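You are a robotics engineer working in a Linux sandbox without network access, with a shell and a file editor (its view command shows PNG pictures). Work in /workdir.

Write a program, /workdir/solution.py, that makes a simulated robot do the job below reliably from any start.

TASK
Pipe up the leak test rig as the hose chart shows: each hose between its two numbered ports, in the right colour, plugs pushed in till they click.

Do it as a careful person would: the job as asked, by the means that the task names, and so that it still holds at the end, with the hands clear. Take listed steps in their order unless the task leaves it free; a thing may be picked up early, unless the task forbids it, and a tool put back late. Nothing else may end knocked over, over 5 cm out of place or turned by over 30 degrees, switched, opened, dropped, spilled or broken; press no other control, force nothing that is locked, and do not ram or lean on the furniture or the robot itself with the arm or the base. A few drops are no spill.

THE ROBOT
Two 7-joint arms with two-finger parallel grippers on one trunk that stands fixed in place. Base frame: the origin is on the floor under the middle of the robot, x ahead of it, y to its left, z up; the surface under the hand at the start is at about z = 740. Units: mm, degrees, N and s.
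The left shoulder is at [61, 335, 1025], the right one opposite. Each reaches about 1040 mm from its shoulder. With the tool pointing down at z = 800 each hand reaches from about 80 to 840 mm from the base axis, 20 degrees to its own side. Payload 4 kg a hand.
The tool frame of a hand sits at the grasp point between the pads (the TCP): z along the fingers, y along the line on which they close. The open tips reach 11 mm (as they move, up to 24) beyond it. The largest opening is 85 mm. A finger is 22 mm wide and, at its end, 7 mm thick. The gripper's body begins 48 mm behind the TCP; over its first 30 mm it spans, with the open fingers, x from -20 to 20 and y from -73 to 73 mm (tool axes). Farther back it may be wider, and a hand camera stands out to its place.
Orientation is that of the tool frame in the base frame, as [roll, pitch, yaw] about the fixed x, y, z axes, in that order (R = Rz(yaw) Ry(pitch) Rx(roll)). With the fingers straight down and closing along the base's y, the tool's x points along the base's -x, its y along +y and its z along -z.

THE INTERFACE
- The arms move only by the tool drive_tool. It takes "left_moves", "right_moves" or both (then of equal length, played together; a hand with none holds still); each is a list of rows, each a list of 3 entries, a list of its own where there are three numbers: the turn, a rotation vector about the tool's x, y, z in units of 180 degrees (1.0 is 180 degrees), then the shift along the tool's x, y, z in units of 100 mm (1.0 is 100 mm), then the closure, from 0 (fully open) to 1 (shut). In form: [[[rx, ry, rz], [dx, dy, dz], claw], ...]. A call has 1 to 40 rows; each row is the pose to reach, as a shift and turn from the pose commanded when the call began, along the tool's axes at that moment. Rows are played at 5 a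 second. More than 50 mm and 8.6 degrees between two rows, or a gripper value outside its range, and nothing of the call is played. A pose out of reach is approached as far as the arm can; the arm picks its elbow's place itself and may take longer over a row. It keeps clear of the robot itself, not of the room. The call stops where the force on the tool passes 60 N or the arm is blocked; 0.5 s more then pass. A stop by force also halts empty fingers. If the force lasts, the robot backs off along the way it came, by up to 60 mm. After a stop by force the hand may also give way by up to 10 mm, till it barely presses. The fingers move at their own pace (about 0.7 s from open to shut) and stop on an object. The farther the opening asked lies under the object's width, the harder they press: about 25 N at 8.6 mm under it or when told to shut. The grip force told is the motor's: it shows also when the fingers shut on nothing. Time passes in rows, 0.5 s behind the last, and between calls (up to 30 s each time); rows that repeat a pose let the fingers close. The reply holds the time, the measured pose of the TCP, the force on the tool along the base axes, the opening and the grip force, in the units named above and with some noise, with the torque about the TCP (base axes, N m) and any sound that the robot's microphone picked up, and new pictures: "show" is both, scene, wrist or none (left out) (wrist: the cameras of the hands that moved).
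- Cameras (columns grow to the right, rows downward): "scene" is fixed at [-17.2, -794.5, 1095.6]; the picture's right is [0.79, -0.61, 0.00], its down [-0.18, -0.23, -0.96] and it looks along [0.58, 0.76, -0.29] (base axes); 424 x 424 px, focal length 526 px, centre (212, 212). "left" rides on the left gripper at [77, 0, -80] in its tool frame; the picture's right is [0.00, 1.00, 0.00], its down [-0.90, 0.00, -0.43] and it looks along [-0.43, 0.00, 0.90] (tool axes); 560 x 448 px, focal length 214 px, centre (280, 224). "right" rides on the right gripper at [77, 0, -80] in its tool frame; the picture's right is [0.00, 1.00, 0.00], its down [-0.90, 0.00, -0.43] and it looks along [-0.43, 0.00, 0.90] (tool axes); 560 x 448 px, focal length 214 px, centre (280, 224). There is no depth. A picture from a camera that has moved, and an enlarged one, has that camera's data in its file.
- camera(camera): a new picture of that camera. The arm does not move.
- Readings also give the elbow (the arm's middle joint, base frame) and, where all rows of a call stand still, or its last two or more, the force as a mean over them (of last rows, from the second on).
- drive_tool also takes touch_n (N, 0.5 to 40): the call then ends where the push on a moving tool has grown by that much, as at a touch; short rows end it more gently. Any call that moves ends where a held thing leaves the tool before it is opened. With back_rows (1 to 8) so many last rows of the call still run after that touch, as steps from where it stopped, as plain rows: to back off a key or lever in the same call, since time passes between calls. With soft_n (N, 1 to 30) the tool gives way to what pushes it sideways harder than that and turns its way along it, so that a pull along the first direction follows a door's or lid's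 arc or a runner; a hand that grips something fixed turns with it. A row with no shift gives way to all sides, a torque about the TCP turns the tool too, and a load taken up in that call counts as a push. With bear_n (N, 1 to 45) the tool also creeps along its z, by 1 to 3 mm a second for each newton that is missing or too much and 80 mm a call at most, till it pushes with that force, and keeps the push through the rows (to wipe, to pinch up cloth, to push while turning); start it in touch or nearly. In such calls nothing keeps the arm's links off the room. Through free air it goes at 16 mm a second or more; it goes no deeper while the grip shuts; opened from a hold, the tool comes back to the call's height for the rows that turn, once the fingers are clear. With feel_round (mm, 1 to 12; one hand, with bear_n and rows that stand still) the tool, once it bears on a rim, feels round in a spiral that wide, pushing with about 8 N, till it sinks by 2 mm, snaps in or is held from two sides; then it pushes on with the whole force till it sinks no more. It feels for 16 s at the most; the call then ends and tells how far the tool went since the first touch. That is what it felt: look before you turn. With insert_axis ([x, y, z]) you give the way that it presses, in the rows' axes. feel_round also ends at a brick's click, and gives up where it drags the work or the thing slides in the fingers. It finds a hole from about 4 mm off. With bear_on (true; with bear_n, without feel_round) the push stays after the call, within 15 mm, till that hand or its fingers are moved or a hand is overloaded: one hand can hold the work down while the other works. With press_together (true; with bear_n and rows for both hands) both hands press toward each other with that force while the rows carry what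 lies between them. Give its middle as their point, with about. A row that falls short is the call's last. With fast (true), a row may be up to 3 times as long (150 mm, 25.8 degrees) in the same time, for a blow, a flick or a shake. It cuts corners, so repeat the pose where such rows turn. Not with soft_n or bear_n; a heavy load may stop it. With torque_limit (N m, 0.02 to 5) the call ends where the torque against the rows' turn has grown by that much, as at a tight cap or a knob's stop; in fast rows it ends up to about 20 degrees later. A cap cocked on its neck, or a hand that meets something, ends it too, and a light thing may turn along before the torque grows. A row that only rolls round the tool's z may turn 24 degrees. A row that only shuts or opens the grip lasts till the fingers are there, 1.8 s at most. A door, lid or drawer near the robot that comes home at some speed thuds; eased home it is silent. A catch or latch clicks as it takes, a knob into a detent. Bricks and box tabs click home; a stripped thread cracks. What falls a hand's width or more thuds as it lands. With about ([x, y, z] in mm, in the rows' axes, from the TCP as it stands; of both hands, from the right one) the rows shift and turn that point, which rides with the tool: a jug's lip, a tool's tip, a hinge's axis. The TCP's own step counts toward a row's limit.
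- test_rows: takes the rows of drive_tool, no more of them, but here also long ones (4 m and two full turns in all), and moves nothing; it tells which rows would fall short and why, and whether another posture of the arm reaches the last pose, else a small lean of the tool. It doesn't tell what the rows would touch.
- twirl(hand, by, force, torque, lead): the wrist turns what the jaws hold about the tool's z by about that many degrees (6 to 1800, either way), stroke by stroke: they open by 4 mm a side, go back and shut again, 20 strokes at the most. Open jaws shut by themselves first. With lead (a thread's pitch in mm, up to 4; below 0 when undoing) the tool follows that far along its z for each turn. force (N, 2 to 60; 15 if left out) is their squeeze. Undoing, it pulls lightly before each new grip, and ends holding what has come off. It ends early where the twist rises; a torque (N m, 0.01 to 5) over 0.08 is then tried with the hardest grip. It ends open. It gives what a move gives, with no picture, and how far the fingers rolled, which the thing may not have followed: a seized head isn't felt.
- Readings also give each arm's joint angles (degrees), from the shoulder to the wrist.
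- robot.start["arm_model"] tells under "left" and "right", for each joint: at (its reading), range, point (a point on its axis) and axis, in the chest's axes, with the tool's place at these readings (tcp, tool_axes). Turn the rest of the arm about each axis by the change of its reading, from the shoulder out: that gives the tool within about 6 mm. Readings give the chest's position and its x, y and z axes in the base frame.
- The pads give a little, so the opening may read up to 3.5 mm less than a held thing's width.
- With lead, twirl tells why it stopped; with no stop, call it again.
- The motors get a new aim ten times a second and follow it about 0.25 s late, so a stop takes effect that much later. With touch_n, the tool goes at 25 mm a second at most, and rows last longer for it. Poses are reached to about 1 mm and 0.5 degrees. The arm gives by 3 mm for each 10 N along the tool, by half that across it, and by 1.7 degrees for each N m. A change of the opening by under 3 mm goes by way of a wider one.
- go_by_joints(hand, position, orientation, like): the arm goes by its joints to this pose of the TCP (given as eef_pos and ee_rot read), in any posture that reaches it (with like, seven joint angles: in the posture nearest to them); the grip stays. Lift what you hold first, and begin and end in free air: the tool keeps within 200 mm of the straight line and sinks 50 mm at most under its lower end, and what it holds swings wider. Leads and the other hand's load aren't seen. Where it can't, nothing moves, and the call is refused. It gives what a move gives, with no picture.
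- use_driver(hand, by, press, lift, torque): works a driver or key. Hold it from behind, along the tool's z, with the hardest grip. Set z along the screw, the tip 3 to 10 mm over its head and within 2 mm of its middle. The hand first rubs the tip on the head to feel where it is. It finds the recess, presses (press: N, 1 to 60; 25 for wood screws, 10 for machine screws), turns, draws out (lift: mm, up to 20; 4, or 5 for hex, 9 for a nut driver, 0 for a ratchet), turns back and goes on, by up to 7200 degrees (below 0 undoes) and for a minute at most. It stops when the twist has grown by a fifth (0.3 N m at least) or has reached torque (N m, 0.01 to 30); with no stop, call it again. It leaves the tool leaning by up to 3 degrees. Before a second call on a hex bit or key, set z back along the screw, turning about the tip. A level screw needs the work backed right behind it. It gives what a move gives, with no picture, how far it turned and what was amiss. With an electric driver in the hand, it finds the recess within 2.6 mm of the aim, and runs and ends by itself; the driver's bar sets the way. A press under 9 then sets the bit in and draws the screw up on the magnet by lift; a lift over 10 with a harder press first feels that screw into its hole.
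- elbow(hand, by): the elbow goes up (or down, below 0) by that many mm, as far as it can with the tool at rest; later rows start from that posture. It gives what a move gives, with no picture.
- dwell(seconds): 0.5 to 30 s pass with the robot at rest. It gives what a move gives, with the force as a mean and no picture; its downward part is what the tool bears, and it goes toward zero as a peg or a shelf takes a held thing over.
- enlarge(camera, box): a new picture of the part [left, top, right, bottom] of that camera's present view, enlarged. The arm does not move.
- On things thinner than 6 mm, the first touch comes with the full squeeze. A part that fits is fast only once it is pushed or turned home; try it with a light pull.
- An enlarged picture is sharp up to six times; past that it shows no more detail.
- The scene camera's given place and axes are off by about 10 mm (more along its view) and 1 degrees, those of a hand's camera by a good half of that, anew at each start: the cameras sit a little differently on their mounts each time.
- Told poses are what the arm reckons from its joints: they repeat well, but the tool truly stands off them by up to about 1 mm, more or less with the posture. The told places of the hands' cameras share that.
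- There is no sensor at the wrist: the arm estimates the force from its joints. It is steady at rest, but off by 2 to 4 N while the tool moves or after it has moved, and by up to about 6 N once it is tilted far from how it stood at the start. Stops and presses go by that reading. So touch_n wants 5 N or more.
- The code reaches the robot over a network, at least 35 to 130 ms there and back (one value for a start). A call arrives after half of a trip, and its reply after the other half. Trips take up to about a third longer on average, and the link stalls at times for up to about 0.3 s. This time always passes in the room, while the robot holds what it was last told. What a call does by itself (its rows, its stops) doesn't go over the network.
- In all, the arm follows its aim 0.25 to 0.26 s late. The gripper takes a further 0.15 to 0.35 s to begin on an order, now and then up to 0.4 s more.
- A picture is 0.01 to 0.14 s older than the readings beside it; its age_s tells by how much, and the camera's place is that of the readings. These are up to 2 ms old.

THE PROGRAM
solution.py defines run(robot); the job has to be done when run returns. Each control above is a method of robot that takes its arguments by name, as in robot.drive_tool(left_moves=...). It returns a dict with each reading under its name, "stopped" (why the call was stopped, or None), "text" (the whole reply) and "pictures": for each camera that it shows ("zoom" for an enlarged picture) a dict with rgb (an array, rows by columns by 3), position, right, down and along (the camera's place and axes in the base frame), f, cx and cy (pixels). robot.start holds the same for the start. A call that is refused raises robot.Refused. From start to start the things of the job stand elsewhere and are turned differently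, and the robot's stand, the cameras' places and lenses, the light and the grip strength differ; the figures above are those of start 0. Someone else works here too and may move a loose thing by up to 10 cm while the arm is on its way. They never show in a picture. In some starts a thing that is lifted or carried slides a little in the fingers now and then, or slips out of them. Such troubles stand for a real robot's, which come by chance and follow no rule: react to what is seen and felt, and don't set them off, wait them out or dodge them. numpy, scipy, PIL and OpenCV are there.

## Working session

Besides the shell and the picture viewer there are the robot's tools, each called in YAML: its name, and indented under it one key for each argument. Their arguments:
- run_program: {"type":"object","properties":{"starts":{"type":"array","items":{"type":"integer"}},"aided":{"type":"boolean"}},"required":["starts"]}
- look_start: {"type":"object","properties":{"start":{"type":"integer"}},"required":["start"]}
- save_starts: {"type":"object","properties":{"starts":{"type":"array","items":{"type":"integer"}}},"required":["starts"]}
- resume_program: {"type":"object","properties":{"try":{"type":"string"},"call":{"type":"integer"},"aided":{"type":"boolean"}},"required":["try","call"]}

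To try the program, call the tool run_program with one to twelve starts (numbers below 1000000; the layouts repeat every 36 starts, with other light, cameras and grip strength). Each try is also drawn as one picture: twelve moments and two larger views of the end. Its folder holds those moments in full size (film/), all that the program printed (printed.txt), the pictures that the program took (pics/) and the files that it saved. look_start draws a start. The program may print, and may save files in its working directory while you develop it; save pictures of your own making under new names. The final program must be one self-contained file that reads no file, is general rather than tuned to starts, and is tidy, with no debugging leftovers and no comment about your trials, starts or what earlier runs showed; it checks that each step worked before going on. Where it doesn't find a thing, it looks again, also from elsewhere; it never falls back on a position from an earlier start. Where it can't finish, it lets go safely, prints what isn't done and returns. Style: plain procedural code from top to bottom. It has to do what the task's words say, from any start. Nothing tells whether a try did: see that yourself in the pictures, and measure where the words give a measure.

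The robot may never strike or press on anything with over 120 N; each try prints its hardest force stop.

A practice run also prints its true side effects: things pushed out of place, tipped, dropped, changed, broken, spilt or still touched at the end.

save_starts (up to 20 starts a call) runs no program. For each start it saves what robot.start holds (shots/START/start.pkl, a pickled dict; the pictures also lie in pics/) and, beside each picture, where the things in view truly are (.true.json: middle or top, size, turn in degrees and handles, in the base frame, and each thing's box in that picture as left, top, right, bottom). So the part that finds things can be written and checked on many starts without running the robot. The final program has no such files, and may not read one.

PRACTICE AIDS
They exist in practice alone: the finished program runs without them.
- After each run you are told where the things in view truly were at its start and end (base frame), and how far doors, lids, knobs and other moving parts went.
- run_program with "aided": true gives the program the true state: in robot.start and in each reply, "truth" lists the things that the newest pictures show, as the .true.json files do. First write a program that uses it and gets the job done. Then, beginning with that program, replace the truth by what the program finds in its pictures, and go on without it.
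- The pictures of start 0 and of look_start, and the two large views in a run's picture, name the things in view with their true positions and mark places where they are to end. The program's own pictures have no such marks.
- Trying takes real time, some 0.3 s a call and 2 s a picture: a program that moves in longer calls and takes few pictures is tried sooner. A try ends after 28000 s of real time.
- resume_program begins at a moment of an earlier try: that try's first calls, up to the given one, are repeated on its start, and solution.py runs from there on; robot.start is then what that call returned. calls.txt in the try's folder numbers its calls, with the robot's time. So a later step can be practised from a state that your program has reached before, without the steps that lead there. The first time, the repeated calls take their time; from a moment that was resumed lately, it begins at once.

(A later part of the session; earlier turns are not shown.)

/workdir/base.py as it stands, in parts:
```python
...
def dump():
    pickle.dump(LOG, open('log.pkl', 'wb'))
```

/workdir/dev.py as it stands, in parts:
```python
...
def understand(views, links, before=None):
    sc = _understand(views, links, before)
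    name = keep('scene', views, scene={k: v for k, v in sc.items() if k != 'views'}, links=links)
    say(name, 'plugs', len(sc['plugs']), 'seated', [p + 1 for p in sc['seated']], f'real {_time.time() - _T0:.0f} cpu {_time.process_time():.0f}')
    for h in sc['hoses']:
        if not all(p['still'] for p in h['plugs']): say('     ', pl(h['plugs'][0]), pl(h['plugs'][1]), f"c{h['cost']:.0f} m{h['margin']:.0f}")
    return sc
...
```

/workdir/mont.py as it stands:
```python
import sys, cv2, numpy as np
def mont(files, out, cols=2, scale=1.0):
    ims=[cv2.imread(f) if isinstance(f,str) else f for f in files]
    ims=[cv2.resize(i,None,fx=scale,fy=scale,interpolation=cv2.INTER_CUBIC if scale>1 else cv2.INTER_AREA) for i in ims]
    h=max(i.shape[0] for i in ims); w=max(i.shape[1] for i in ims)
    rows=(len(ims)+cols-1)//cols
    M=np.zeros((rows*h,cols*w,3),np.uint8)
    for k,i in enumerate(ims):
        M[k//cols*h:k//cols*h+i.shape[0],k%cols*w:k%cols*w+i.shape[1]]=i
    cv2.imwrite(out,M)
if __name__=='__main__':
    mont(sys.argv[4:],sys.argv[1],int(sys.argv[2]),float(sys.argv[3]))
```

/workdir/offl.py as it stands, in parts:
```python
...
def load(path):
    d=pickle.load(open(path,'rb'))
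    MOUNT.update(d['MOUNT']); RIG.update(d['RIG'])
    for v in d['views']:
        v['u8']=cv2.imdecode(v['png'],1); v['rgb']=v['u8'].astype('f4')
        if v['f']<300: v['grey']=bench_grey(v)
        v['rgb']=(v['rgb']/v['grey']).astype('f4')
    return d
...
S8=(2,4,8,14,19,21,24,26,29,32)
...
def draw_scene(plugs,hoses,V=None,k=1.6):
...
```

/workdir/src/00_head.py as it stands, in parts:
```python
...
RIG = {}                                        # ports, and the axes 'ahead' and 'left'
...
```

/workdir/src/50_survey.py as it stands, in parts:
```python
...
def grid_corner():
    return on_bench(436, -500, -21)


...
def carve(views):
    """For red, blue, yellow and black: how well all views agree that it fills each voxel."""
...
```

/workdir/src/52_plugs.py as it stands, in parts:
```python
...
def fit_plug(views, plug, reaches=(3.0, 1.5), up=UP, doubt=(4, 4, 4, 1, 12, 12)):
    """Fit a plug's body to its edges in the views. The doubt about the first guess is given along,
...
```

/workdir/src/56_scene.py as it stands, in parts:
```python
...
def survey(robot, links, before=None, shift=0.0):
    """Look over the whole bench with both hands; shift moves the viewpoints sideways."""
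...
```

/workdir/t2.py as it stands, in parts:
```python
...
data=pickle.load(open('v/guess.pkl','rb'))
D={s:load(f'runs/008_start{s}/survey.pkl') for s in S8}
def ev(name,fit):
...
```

```bash
cd /workdir; cat src/40_chart.py | head -70; ls runs/009_start32 | head -50; cat runs/009_start32/say.txt | cut -c1-250 | head -90
```

```text
# ---------------------------------------------------------------- the chart

def flat_card(view):
    """The largest white card in the view, upright and square on, with its paper at 1, 1, 1."""
    light = cv2.GaussianBlur(view["rgb"][..., 0], (0, 0), 1.0)
    paper = light > 0.72 * np.percentile(light, 92)
    paper = ndimage.binary_opening(ndimage.binary_fill_holes(paper), np.ones((15, 15)))
    outlines = cv2.findContours(paper.astype(np.uint8), cv2.RETR_EXTERNAL, cv2.CHAIN_APPROX_NONE)[0]
    if not outlines:
        return None
    outline = max(outlines, key=cv2.contourArea)
    corners = cv2.approxPolyN(outline, 4, ensure_convex=True).reshape(-1, 2).astype(np.float32)
    if len(corners) != 4:
        return None
    places = meet_plane(view, corners, on_bench(-150, 0, 0), RIG["ahead"])
    places -= places.mean(0)
    order = np.argsort(np.arctan2(places[:, 2], places @ RIG["left"]))
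    frame = np.float32([[800, 600], [0, 600], [0, 0], [800, 0]])
    card = cv2.warpPerspective(view["rgb"], cv2.getPerspectiveTransform(corners[order], frame), (800, 600))
    return card / np.percentile(card.reshape(-1, 3), 75, axis=0)


def chart_lines(card):
    """For each line that hangs from the row of ports: its colour, its column and the row of its end."""
    lines = []
    for colour in COLOURS:
        ink = tint(card, colour)
        ink = ink > 0.4 * np.percentile(ink, 99)
        ink &= ~ndimage.binary_dilation(ndimage.binary_opening(ink, np.ones((16, 24))), iterations=30)
        strokes = ndimage.binary_opening(ndimage.binary_closing(ink, np.ones((14, 1))), np.ones((22, 1)))
        for rows, columns in ndimage.find_objects(ndimage.label(strokes)[0]):
            lines.append((colour, (columns.start + columns.stop) // 2, rows.start, rows.stop, ink))
    top = np.median([line[2] for line in lines] or [0])
    return sorted((line for line in lines if abs(line[2] - top) < 20), key=lambda line: line[1])


def chart_links(card):
    """The hoses that the card's diagram shows, as (colour, left port, right port); None if unclear."""
    lines = chart_lines(card)
    links = []
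    for (first, a), (second, b) in itertools.combinations(enumerate(lines), 2):
        if a[0] == b[0] and abs(a[3] - b[3]) < 14:
            bar = a[4][min(a[3], b[3]) - 10:max(a[3], b[3]) + 2, a[1]:b[1]]
            if bar.any(0).mean() > 0.7:
                links.append((a[0], first, second))
    return links if sorted(port for link in links for port in link[1:]) == list(range(PORTS)) else None


def read_chart(robot):
    for back, left, height, lean in ((130, 90, 350, 62), (110, 40, 330, 62), (150, 130, 330, 66),
                                     (90, 70, 370, 55)):
        move_hands(robot, {"left": [(on_bench(back, left, height), attitude(0, lean))],
                           "right": [(on_bench(200, -330, 300), attitude())]}, rest=1)
        view = look(robot, "left")
        for zoom in (1.8, 1.4):
            middle = project(view, on_bench(-150, 0, 230))
            card = flat_card(look_closely(robot, "left", middle, zoom, view["grey"]))
            links = None if card is None else chart_links(card)
            if links:
                return links
    raise Unfinished("the hose chart could not be read")
001_scene.pkl
002_up.png
003_mid.png
004_mid.png
005_down.png
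006_up.png
007_down.png
008_up.png
009_down.png
010_scene.pkl
011_hang.png
012_low1.png
013_low2.png
014_held.pkl
015_scene.pkl
016_held.pkl
017_held.pkl
018_scene.pkl
019_hang.png
020_low1.png
021_low2.png
022_held.pkl
023_scene.pkl
024_held.pkl
025_held.pkl
026_held.pkl
027_scene.pkl
calls.txt
film
film.png
pics
printed.txt
say.txt
solution.py
[32] 001_scene plugs 16 seated [] real 69 cpu 9
[32]       r(123,-367,9 y-1 p2 1.54/0.85) r(122,-321,9 y1 p2 1.46/0.79) c11 m47
[32]       r(101,-219,8 y10 p1 1.41/0.86) r(93,-264,8 y10 p1 1.39/0.83) c12 m46
[32]       r(110,-74,8 y-15 p1 1.33/0.86) r(98,-30,8 y-15 p0 1.29/0.82) c11 m46
[32]       b(164,-160,9 y-3 p0 1.56/0.75) b(161,-114,9 y-3 p1 1.54/0.77) c10 m50
[32]       b(74,76,9 y-3 p0 1.45/0.81) b(77,30,8 y-3 p2 1.47/0.75) c14 m47
[32]       b(104,224,9 y-10 p1 1.44/0.79) b(96,269,9 y-10 p1 1.43/0.80) c13 m47
[32]       y(91,380,8 y-19 p2 1.24/0.70) y(105,336,9 y-18 p-0 1.17/0.76) c12 m42
[32]       y(149,126,9 y-21 p0 1.24/0.66) y(132,168,9 y-22 p0 1.23/0.62) c14 m42
[46]   grip left [278. 276.  25.] open 19 room 7.0 price 0.0 -> 5.3
[52]   short {'left': ([378.0, 264.0, 28.0], [20.3, 0.1, 54.7], 0.1, [-0.2, 0.1, 0.3])} ['left hand out of reach, approached as far as the arm can: row 2 (row 2: joint 4 at its end (1 is at the shoulder); short by 9.0 mm and 0.0 degrees)']
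[63]   grip left [311. 214.  25.] open 19 room 7.5 price 0.0 -> 5.6
[78]   grip left [257.  64.  26.] open 19 room 6.6 price 0.0 -> 5.3
[94] 010_scene plugs 15 seated [] real 194 cpu 14
[94]       b(202,108,9 y5 p1 1.49/0.74) b(200,13,9 y-5 p2 1.52/0.63) c10 m27
[94]       y(249,129,9 y-29 p1 1.44/0.77) y(212,260,9 y5 p-1 1.53/0.57) c29 m41
[94]       y(90,380,8 y-21 p2 1.19/0.72) y(100,341,9 y-18 p0 1.16/0.71) c13 m41
[105]   grip left [ 98. 383.  27.] open 26 room 5.2 price 0.0 -> 13.9
[115]   014_held shift [0.2 0.2 1.3] turn [ 1.2 -0.1] sup 0.48 w 13.9
[118]   short {'left': ([19.0, 331.0, 49.0], [-5.5, 0.5, 0.6], 0.5, [-11.9, 3.9, 4.0])} ['heard: snap']
[118] inserted True
[121]   short {'left': ([31.0, 331.0, 74.0], [6.1, -0.5, -0.1], 0.0, [0.1, -1.1, -0.8])} []
[130] 015_scene plugs 15 seated [1] real 260 cpu 19
[130]       y#1(out-0.2 1.28/0.80) y(54,226,9 y-29 p3 1.28/0.68) c16 m32
[142]   grip left [ 62. 230.  28.] open 26 room 19.8 price 0.0 -> 13.9
[146]   016_held shift [-0.7 -0.1  0.7] turn [ 1.  -1.7] sup 0.55 w 13.9
[149]   short {'left': ([19.0, 242.0, 50.0], [-18.8, -0.3, 0.6], 0.5, [-1.6, 0.1, 1.0])} ["stopped in row 5 (left hand): the force on the tool changed by as much as was asked; the commanded pose now lies on the row's line, as far along as th"]
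[150]   017_held shift [ 1.  -0.3 -0.8] turn [0.  0.4] sup 0.52 w 13.9
[153]   short {'left': ([19.0, 242.0, 50.0], [-5.2, 0.1, 1.1], 0.4, [-14.1, 1.7, 4.1])} ['heard: snap']
[153] inserted True
[156]   short {'left': ([32.0, 242.0, 75.0], [6.3, 0.2, -0.9], 0.0, [0.9, -0.3, -0.4])} []
[165] 018_scene plugs 15 seated [1, 3] real 319 cpu 24
[165]       y#1(out1.0 1.32/0.86) y#3(out1.5 1.50/0.94) c16 m58
[177]   grip left [220. 257.  29.] open 26 room 9.7 price 0.0 -> 13.9
[187]   022_held shift [ 0.5 -0.7 -0.2] turn [0.9 3.1] sup 0.48 w 13.9
[190]   short {'left': ([19.0, 289.0, 51.0], [-5.6, 0.1, 1.2], 0.6, [-12.6, 0.8, 3.8])} ['heard: snap']
[190] inserted True
[203] 023_scene plugs 15 seated [1, 2, 3] real 390 cpu 29
[203]       y#2(out2.0 1.45/0.86) y(237,138,11 y-92 p6 1.33/0.88) c11 m22
[216]   grip left [237. 148.  29.] open 26 room 15.0 price 0.0 -> 14.8
[223]   024_held shift [-2.2 -0.2 -1.5] turn [ 2.2 -2.9] sup 0.48 w 14.5
[226]   short {'left': ([18.0, 200.0, 53.0], [-17.6, 0.6, 0.5], 0.6, [-1.2, 1.0, 0.0])} ["stopped in row 6 (left hand): the force on the tool changed by as much as was asked; the commanded pose now lies on the row's line, as far along as th"]
[227]   025_held shift [-0.8 -0.5  0.3] turn [-0.4  0.4] sup 0.52 w 13.9
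[231]   short {'left': ([17.0, 200.0, 52.0], [-18.5, -0.5, 0.4], 0.6, [-2.6, 0.1, 1.9])} ["stopped in row 6 (left hand): the force on the tool changed by as much as was asked; the commanded pose now lies on the row's line, as far along as th"]
[232]   026_held shift [-1.   0.4  1. ] turn [ 0.1 -0.4] sup 0.45 w 13.9
[235]   short {'left': ([16.0, 200.0, 54.0], [-7.0, 0.5, -0.5], 1.0, [-16.2, 4.2, 2.8])} ['heard: snap']
[235] inserted True
[238]   short {'left': ([30.0, 200.0, 78.0], [6.2, 0.1, 0.8], 1.0, [0.7, 0.6, -2.1])} []
[248] 027_scene plugs 15 seated [1, 2, 3, 4] real 479 cpu 35
[248]       y#2(out2.3 1.46/0.89) y#4(out-0.0 1.45/0.74) c14 m42
```

View /workdir/start0/pics/000_scene.png

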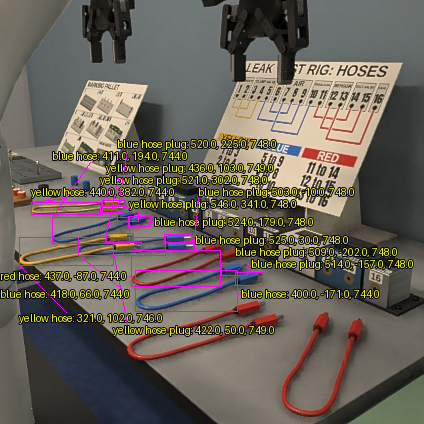

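```bash
cd /workdir; cat > t3.py <<'EOF'
from offl import *
LINKS=[('yellow', 0, 2), ('yellow', 1, 3), ('blue', 4, 8), ('blue', 5, 7), ('blue', 6, 9), ('red', 10, 13), ('red', 11, 14), ('red', 12, 15)]
ims=[]
for s in S8:
    d=load(f'runs/008_start{s}/survey.pkl')
    views=d['views']
    V=carve(views)
    sc=understand(views,LINKS)
    pickle.dump(dict(scene={k:v for k,v in sc.items() if k!='views'},RIG=dict(RIG)),open(f'v/sc_{s}.pkl','wb'))
    im=draw_scene(sc['plugs'],sc['hoses'],V,k=0.9)
    c0=grid_corner()
    for P in RIG['ports']:
        cv2.circle(im,(int(.9*(1039-(P[1]-c0[1]))),int(.9*(439-(P[0]-c0[0])))),4,(0,255,0),-1)
    cv2.line(im,(0,int(.9*(339))),(935,int(.9*339)),(90,90,90),1)
    cv2.putText(im,f"{s} x={RIG['middle'][0]:.0f} y={RIG['middle'][1]:.0f}",(5,380),0,0.6,(255,255,255),1)
    ims.append(im)
mont(ims,'v/m.png',2,1.0)
EOF
time python3 t3.py
```

```text
real	1m10.784s
user	1m21.041s
sys	0m8.587s
```

View /workdir/v/m.png

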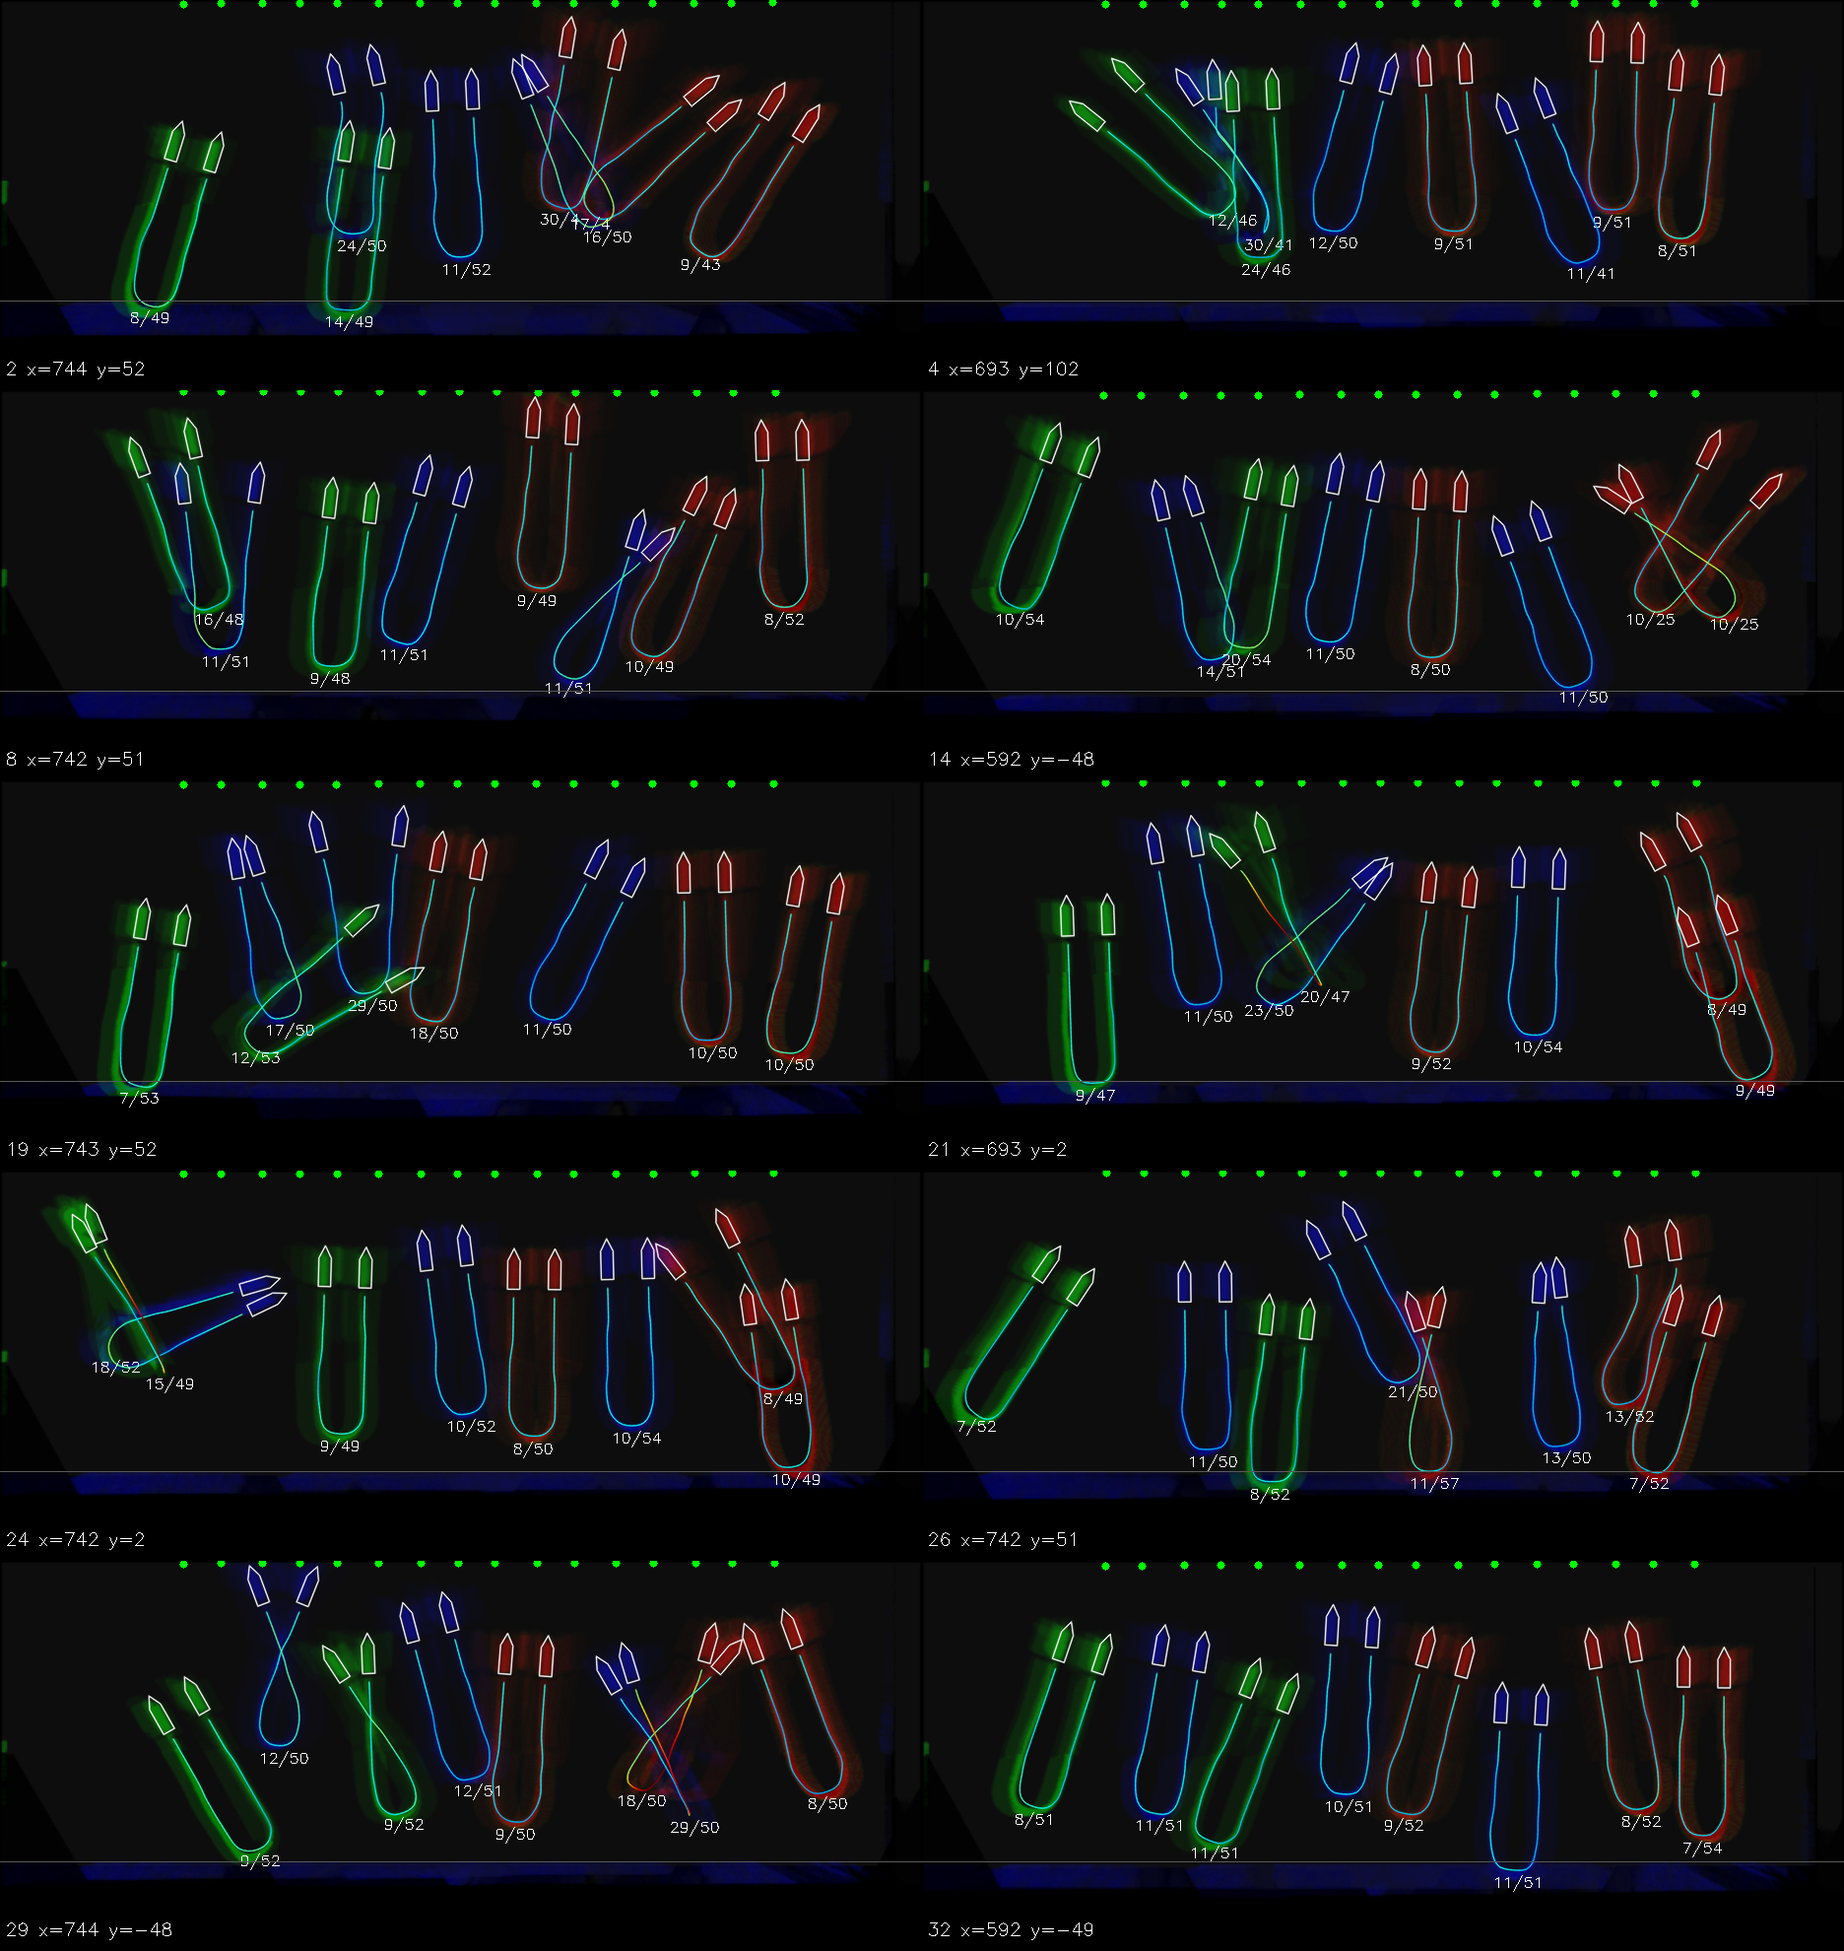

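```bash
cd /workdir; cat e6.py; cat runs/009_start32/calls.txt | sed -n 100,125p | cut -c1-160; python3 mont.py v/m.png 3 1.0 runs/009_start32/01[123]_*.png runs/009_start32/019_hang.png runs/009_start32/02[01]_low*.png
```

```text
def run(robot):
    READINGS.update(robot.start)
    measure_rig(robot)
    links = read_chart(robot)
    scene = survey(robot, links)
    def box_at(back,left,h,half=75):
        p=robot.start['pictures']['scene']; d=on_bench(back,left,h)-np.array(p['position'])
        u=d@np.array(p['right'])/(d@np.array(p['along']))*p['f']+p['cx']; v=d@np.array(p['down'])/(d@np.array(p['along']))*p['f']+p['cy']
        u,v=np.clip([u,v],half,424-half)
        return [int(u-half),int(v-half),int(u+half),int(v+half)]
    # park every hose but the leftmost by lifting it at the bend
    for k in (1,2,3):
        hose = sorted(scene['hoses'], key=lambda h: -bench_place(h['points'])[1].mean())[k]
        lane = bench_place(hose['points'])[1].mean()
        hand = 'left' if lane > 0 else 'right'
        g = [g for g in hose_grasps(scene, hose, 34) if -135 < heading(-g['axes'][:, 0]) < 45][0]
        approach(robot, hand, g); grip(robot, hand, g)
        axes = attitude(-90)
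        b0 = bench_place(g['place'])[0]
        H = {1: 240, 2: 130, 3: 45}[k]
        move(robot, hand, on_bench(b0, lane, H), axes, step=30, rest=2); snap(robot, 'up', box_at(250, lane, 100))
        if k == 1:
            move(robot, hand, on_bench(290, lane, 200), step=25); snap(robot, 'mid', box_at(250, lane, 100))
            move(robot, hand, on_bench(345, lane, 120), step=25); snap(robot, 'mid', box_at(250, lane, 100))
        move(robot, hand, on_bench(378, lane, 28), step=25, rest=1); snap(robot, 'down', box_at(250, lane, 100))
        let_go(robot, hand)
    scene = survey(robot, links, scene)
    for colour, a, b in links[:2]:
        hose = max((h for h in scene['hoses'] if h['colour'] == colour and not any('port' in p for p in h['plugs'])), key=lambda h: bench_place(h['points'])[1].mean())
        plug = max(hose['plugs'], key=lambda p: p['middle'][1])
        for port in (a, b):
            hand = 'left'
            g = plug_grasps(scene, plug)[0]
            approach(robot, hand, g); grip(robot, hand, g)
            held = held_plug(hand, plug)
            P = RIG['ports'][port]; L = bench_place(P)[1]
            b0, l0, _ = bench_place(plug['middle'])
            if port == a:
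                move(robot, hand, *tool_for(held, on_bench(max(b0, 170), l0, 270)), step=35)
                move(robot, hand, *tool_for(held, on_bench(170, L, 270)), step=35, rest=2); snap(robot, 'hang', box_at(150, L, 120))
                move(robot, hand, *tool_for(held, on_bench(170, L, 170)), step=25); snap(robot, 'low1', box_at(150, L, 120))
                move(robot, hand, *tool_for(held, on_bench(150, L, 90)), step=25); snap(robot, 'low2', box_at(150, L, 120))
                move(robot, hand, *tool_for(held, on_bench(50, L, 65)), step=25)
            else:
                move(robot, hand, *tool_for(held, on_bench(max(b0, 60), l0, 70)), step=25)
                move(robot, hand, *tool_for(held, on_bench(50, L, 70)), step=25)
            move(robot, hand, *tool_for(held, before_port(P, 12)), step=15, rest=1)
            say('inserted', insert(robot, hand, held, port, scene['views'][0]['grey']))
            let_go(robot, hand)
            scene = survey(robot, links, scene)
            if port == a:
                hose = [h for h in scene['hoses'] if any(p.get('port') == a for p in h['plugs'])][0]
                plug = [p for p in hose['plugs'] if 'port' not in p][0]
100 113.7 s drive_tool
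101 115.1 s drive_tool
102 115.2 s enlarge
103 116.4 s drive_tool
104 118.2 s drive_tool
105 120.4 s drive_tool
106 121.4 s drive_tool
107 122.6 s drive_tool
108 124.5 s drive_tool
109 124.6 s camera
110 124.7 s camera
111 126.3 s drive_tool
112 126.4 s camera
113 126.5 s camera
114 128.7 s drive_tool
115 128.7 s camera
116 128.8 s camera
117 130.4 s drive_tool
118 130.5 s camera
119 130.6 s camera
120 136.8 s drive_tool
121 138.8 s drive_tool
122 140.6 s drive_tool
123 142.4 s drive_tool
124 143.8 s drive_tool
125 144.6 s drive_tool
```

View /workdir/v/m.png

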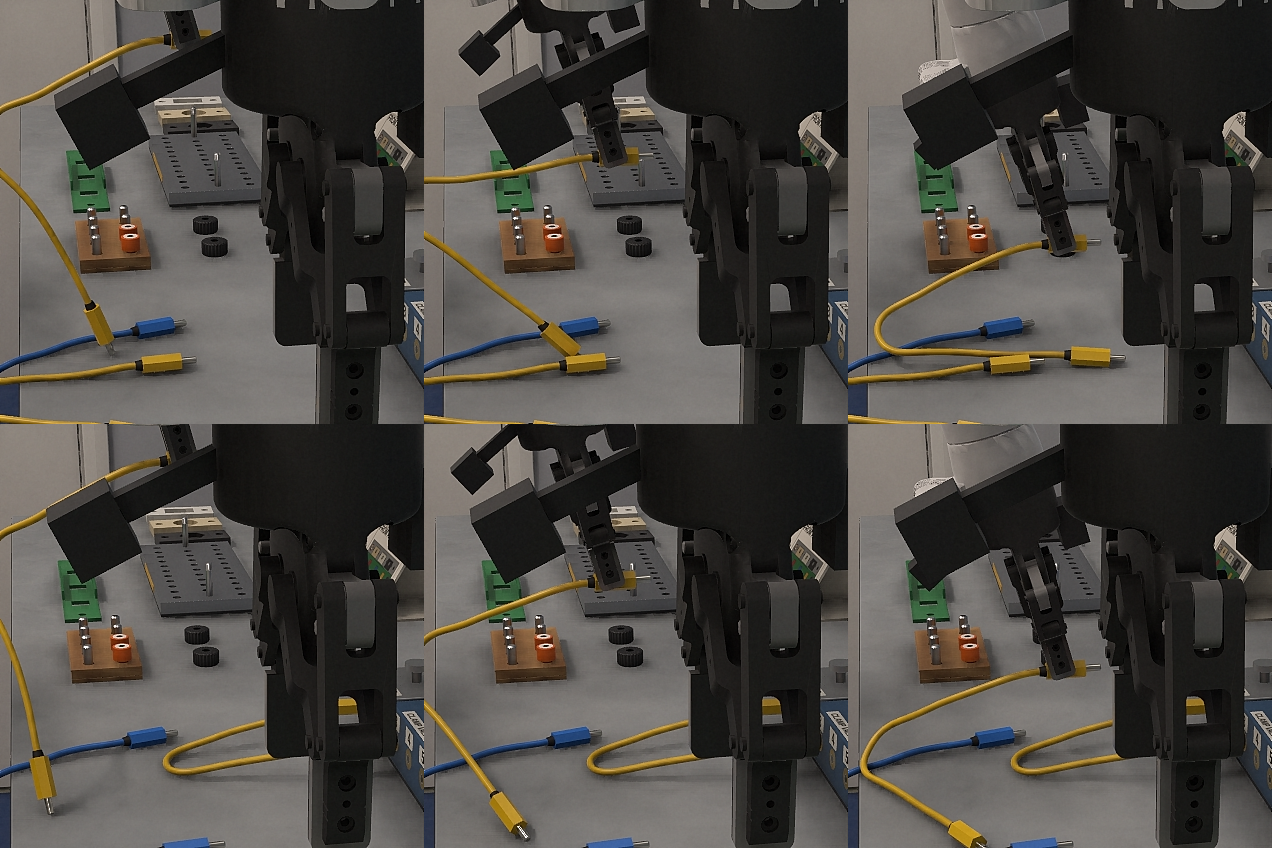

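```bash
cd /workdir; grep -h -E "EDGES|ring|held" runs/010_start*/say.txt | cut -c1-110 | head -60; cat > t4.py <<'EOF'
import offl
from offl import *
src=open('src/52_plugs.py').read()
for f in sorted(glob.glob('runs/010_start*/*held.pkl'))[::2]:
    d=load(f); v=d['views'][0]; place,axes=v['tool']
    p=dict(d['after'],middle=place+axes@d['after']['middle'],nose=axes@d['after']['nose'])
    b=place+axes@d['before']['middle']
    out=[]
    for R,B in ((8.1,16),(8.25,16),(8.4,16)):
        exec(src.replace('8.1',str(R)),offl.__dict__)
        q=offl.fit_plug([v],p,(3,1.5,0.8),np.cross(p['nose'],axes[:,1]),(3,1,3,10,8,0.2))
        out.append(f"{q['middle']-p['middle']} p{np.degrees(np.arcsin(q['nose'][2])):.1f} s{q['support']:.2f}")
    print(f[5:],p['roll'],*out)
EOF
python3 t4.py
```

```text
[93]   003_held shift [-0.8 -0.2  0.9] turn [0.1 0.5] sup 0.85 w 14.0
[93] ring [-0.   0.1 -0.2]
[110] EDGES z [2.9375, 0.1875] mid 1.5625
[127] EDGES y [1.0625, -1.6875] mid -0.3125
[129]   004_held shift [0.1 0.4 0.3] turn [ 0.2 -0.1] sup 0.78 w 14.0
[129]   005_held shift [0.1 0.5 0.3] turn [ 0.3 -0.1] sup 0.78 w 14.0
[133]   006_held shift [-0.2 -0.7 -0.4] turn [0. 0.] sup 0.85 w 14.0
[137]   007_held shift [0.4 0.2 0.1] turn [-0.  -0.1] sup 0.88 w 14.0
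[152]   008_held shift [-1.2 -0.4  0.6] turn [-0.   1.9] sup 0.88 w 14.0
[152] ring [-0.   0.2 -0.4]
[169] EDGES z [3.5625, 0.1875] mid 1.875
[188] EDGES y [2.3125, -1.6875] mid 0.3125
[189]   009_held shift [-0.1 -0.3  0.3] turn [0.3 0. ] sup 0.85 w 14.0
[189]   010_held shift [ 0.1 -0.4  0. ] turn [0.2 0.1] sup 0.90 w 14.0
[194]   011_held shift [0.2 0.1 0.5] turn [0.1 0. ] sup 0.83 w 14.0
[198]   012_held shift [ 0.2  0.2 -0.3] turn [-0.1  0. ] sup 0.90 w 14.0
[82]   003_held shift [ 0.1 -0.8  1.3] turn [0.2 4.7] sup 0.83 w 14.1
[82] ring [0.  1.2 0.5]
[100] EDGES z [3.5625, 0.1875] mid 1.875
[117] EDGES y [1.6875, -2.3125] mid -0.3125
[118]   004_held shift [-0.  -0.3  0.1] turn [-0.   0.2] sup 0.85 w 14.1
[118]   005_held shift [ 0.  -0.4  0.1] turn [0.  0.2] sup 0.88 w 14.1
[122]   006_held shift [ 0.1  0.1 -0.3] turn [0.1 0.4] sup 0.88 w 14.1
[138]   007_held shift [-1.9 -0.1  1.3] turn [-0.3 -2. ] sup 0.71 w 14.1
[138] ring [0.  0.2 0.6]
[156] EDGES z [2.3125, 0.1875] mid 1.25
[173] EDGES y [-0.1875, 0.1875] mid 0.0
[174]   008_held shift [-1.2 -0.3  0.7] turn [-0.4 -0.7] sup 0.76 w 14.1
[174]   009_held shift [-1.3 -0.3  0.6] turn [-0.4 -0.8] sup 0.76 w 14.1
[178]   010_held shift [-0.  -0.   0.3] turn [-0.3  0.1] sup 0.61 w 14.1
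[182]   011_held shift [-0.   0.  -0.6] turn [ 0.2 -0. ] sup 0.73 w 14.1
[93]   003_held shift [-0.4 -0.5  0.5] turn [-0.6 -1.2] sup 0.90 w 13.9
[93] ring [ 0.  -0.2  1. ]
[110] EDGES z [2.9375, 0.1875] mid 1.5625
[128] EDGES y [1.6875, -2.3125] mid -0.3125
[130]   004_held shift [-0.   0.   0.1] turn [0.4 0. ] sup 0.90 w 13.9
[130]   005_held shift [0.1 0.  0.2] turn [0.4 0.1] sup 0.90 w 13.9
[144]   006_held shift [ 0.1 -0.2 -0.4] turn [-0.2 -0.4] sup 0.88 w 13.9
[144] ring [-0.   0.4  0.2]
[162] EDGES z [-0.1875, 0.1875] mid 0.0
[179] EDGES y [-0.1875, 0.1875] mid 0.0
[180]   007_held shift [ 0.1 -0.1 -0.4] turn [0.1 0. ] sup 0.93 w 13.9
[180]   008_held shift [-0.  -0.1 -0.3] turn [0.1 0. ] sup 0.93 w 13.9
[185]   009_held shift [ 0.1 -0.3  0.8] turn [0.  0.3] sup 0.86 w 13.9
[189]   010_held shift [-0.   0.5 -0.2] turn [ 0. -0.] sup 0.88 w 13.9
[86]   003_held shift [-0.2 -0.2 -0.4] turn [-0.3  0.3] sup 0.78 w 13.9
[86] ring [-0.  -0.7  0.4]
[103] EDGES z [3.5625, 0.1875] mid 1.875
[120] EDGES y [0.4375, -0.4375] mid 0.0
[122]   004_held shift [-0.4  0.2  0.1] turn [ 0.4 -0.1] sup 0.85 w 13.9
[122]   005_held shift [-0.4  0.2  0.2] turn [ 0.4 -0.1] sup 0.85 w 13.9
[125]   006_held shift [ 0.1 -0.  -0.1] turn [-0.1 -0. ] sup 0.90 w 13.9
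[130]   007_held shift [ 0.  -0.3 -0. ] turn [-0. -0.] sup 0.83 w 13.9
[144]   008_held shift [-0.5 -0.6  0.1] turn [-0.3 -0.3] sup 0.85 w 13.9
[144] ring [0.  0.3 0.5]
[162] EDGES z [2.9375, 0.1875] mid 1.5625
[180] EDGES y [-0.1875, -2.3125] mid -1.25
[181]   009_held shift [ 0.   0.  -0.1] turn [0.1 0. ] sup 0.90 w 13.9
[181]   010_held shift [-0.1  0.1 -0.1] turn [0.1 0. ] sup 0.88 w 13.9
[186]   011_held shift [-0.1 -0.1  0.3] turn [0.  0.1] sup 0.88 w 13.9
010_start19/003_held.pkl 0 [-0. -0.  0.] p0.8 s0.85 [ 1.49 -0.04 -1.11] p1.2 s0.80 [ 3.01 -0.09 -2.25] p1.7 s0.80
010_start19/005_held.pkl 0 [-0.02  0.01  0.01] p0.2 s0.78 [ 1.52 -0.04 -1.16] p0.7 s0.78 [ 2.96 -0.08 -2.25] p1.2 s0.76
010_start19/007_held.pkl 0 [ 0.  0. -0.] p0.2 s0.88 [ 1.53 -0.04 -1.16] p0.7 s0.85 [ 2.96 -0.09 -2.26] p1.1 s0.83
010_start19/009_held.pkl 0 [ 0.02  0.   -0.02] p-0.2 s0.85 [ 1.63  0.05 -1.4 ] p0.3 s0.80 [ 3.1   0.12 -2.69] p0.8 s0.76
010_start19/011_held.pkl 0 [ 0.06 -0.01 -0.05] p0.3 s0.83 [ 1.55  0.08 -1.32] p0.8 s0.78 [ 3.24  0.09 -2.75] p1.4 s0.79
010_start26/003_held.pkl 0 [-0.01  0.01  0.01] p4.9 s0.83 [ 1.71 -0.04 -1.33] p5.5 s0.83 [ 3.41 -0.1  -2.65] p6.1 s0.83
010_start26/005_held.pkl 0 [ 0.    0.01 -0.  ] p0.3 s0.88 [ 1.64 -0.03 -1.5 ] p0.9 s0.85 [ 3.18 -0.07 -2.91] p1.5 s0.83
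010_start26/007_held.pkl 0 [-0.27 -0.    0.19] p-2.0 s0.67 [-0.46  0.02  0.27] p-2.5 s0.62 [ 0.56  0.04 -0.51] p-2.3 s0.67
010_start26/009_held.pkl 0 [-0.02 -0.01  0.02] p-1.2 s0.76 [ 1.33  0.04 -0.94] p-0.8 s0.74 [ 2.58  0.1  -1.84] p-0.4 s0.76
010_start26/011_held.pkl 0 [-0.02 -0.    0.01] p0.3 s0.76 [ 1.35  0.07 -0.91] p0.7 s0.76 [ 5.47  0.19 -3.47] p2.3 s0.74
010_start32/004_held.pkl 0 [ 0.01  0.01 -0.01] p0.2 s0.90 [ 1.63  0.03 -1.17] p0.6 s0.83 [ 3.32  0.06 -2.36] p1.1 s0.85
010_start32/006_held.pkl 0 [-0.13 -0.02  0.08] p-0.4 s0.88 [ 1.6   0.06 -1.18] p0.1 s0.81 [ 3.35  0.13 -2.45] p0.5 s0.81
010_start32/008_held.pkl 0 [-0.01 -0.    0.01] p-0.0 s0.90 [ 1.7   0.08 -1.22] p0.4 s0.86 [ 3.45  0.17 -2.48] p0.8 s0.83
010_start32/010_held.pkl 0 [ 0.02 -0.01 -0.02] p0.4 s0.90 [ 1.67  0.07 -1.2 ] p0.8 s0.83 [ 3.52  0.14 -2.51] p1.3 s0.83
010_start8/004_held.pkl 0 [-0.01  0.    0.  ] p0.2 s0.85 [ 1.7   0.   -1.21] p0.6 s0.83 [ 3.45 -0.   -2.44] p1.0 s0.83
010_start8/006_held.pkl 0 [ 0.01  0.   -0.01] p0.6 s0.90 [ 1.8  -0.02 -1.25] p1.0 s0.90 [ 3.53 -0.04 -2.46] p1.4 s0.85
010_start8/008_held.pkl 0 [ 0.   -0.01 -0.  ] p-0.3 s0.85 [ 1.34  0.01 -0.98] p0.1 s0.83 [ 2.62  0.03 -1.94] p0.5 s0.79
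010_start8/010_held.pkl 0 [ 0.01 -0.   -0.01] p-0.0 s0.88 [ 1.34  0.03 -0.99] p0.4 s0.85 [ 2.64  0.06 -1.94] p0.7 s0.83
010_start8/012_held.pkl 0 [ 0. -0. -0.] p0.6 s0.93 [ 1.41  0.02 -1.02] p1.0 s0.85 [ 2.7   0.04 -1.96] p1.4 s0.83
```

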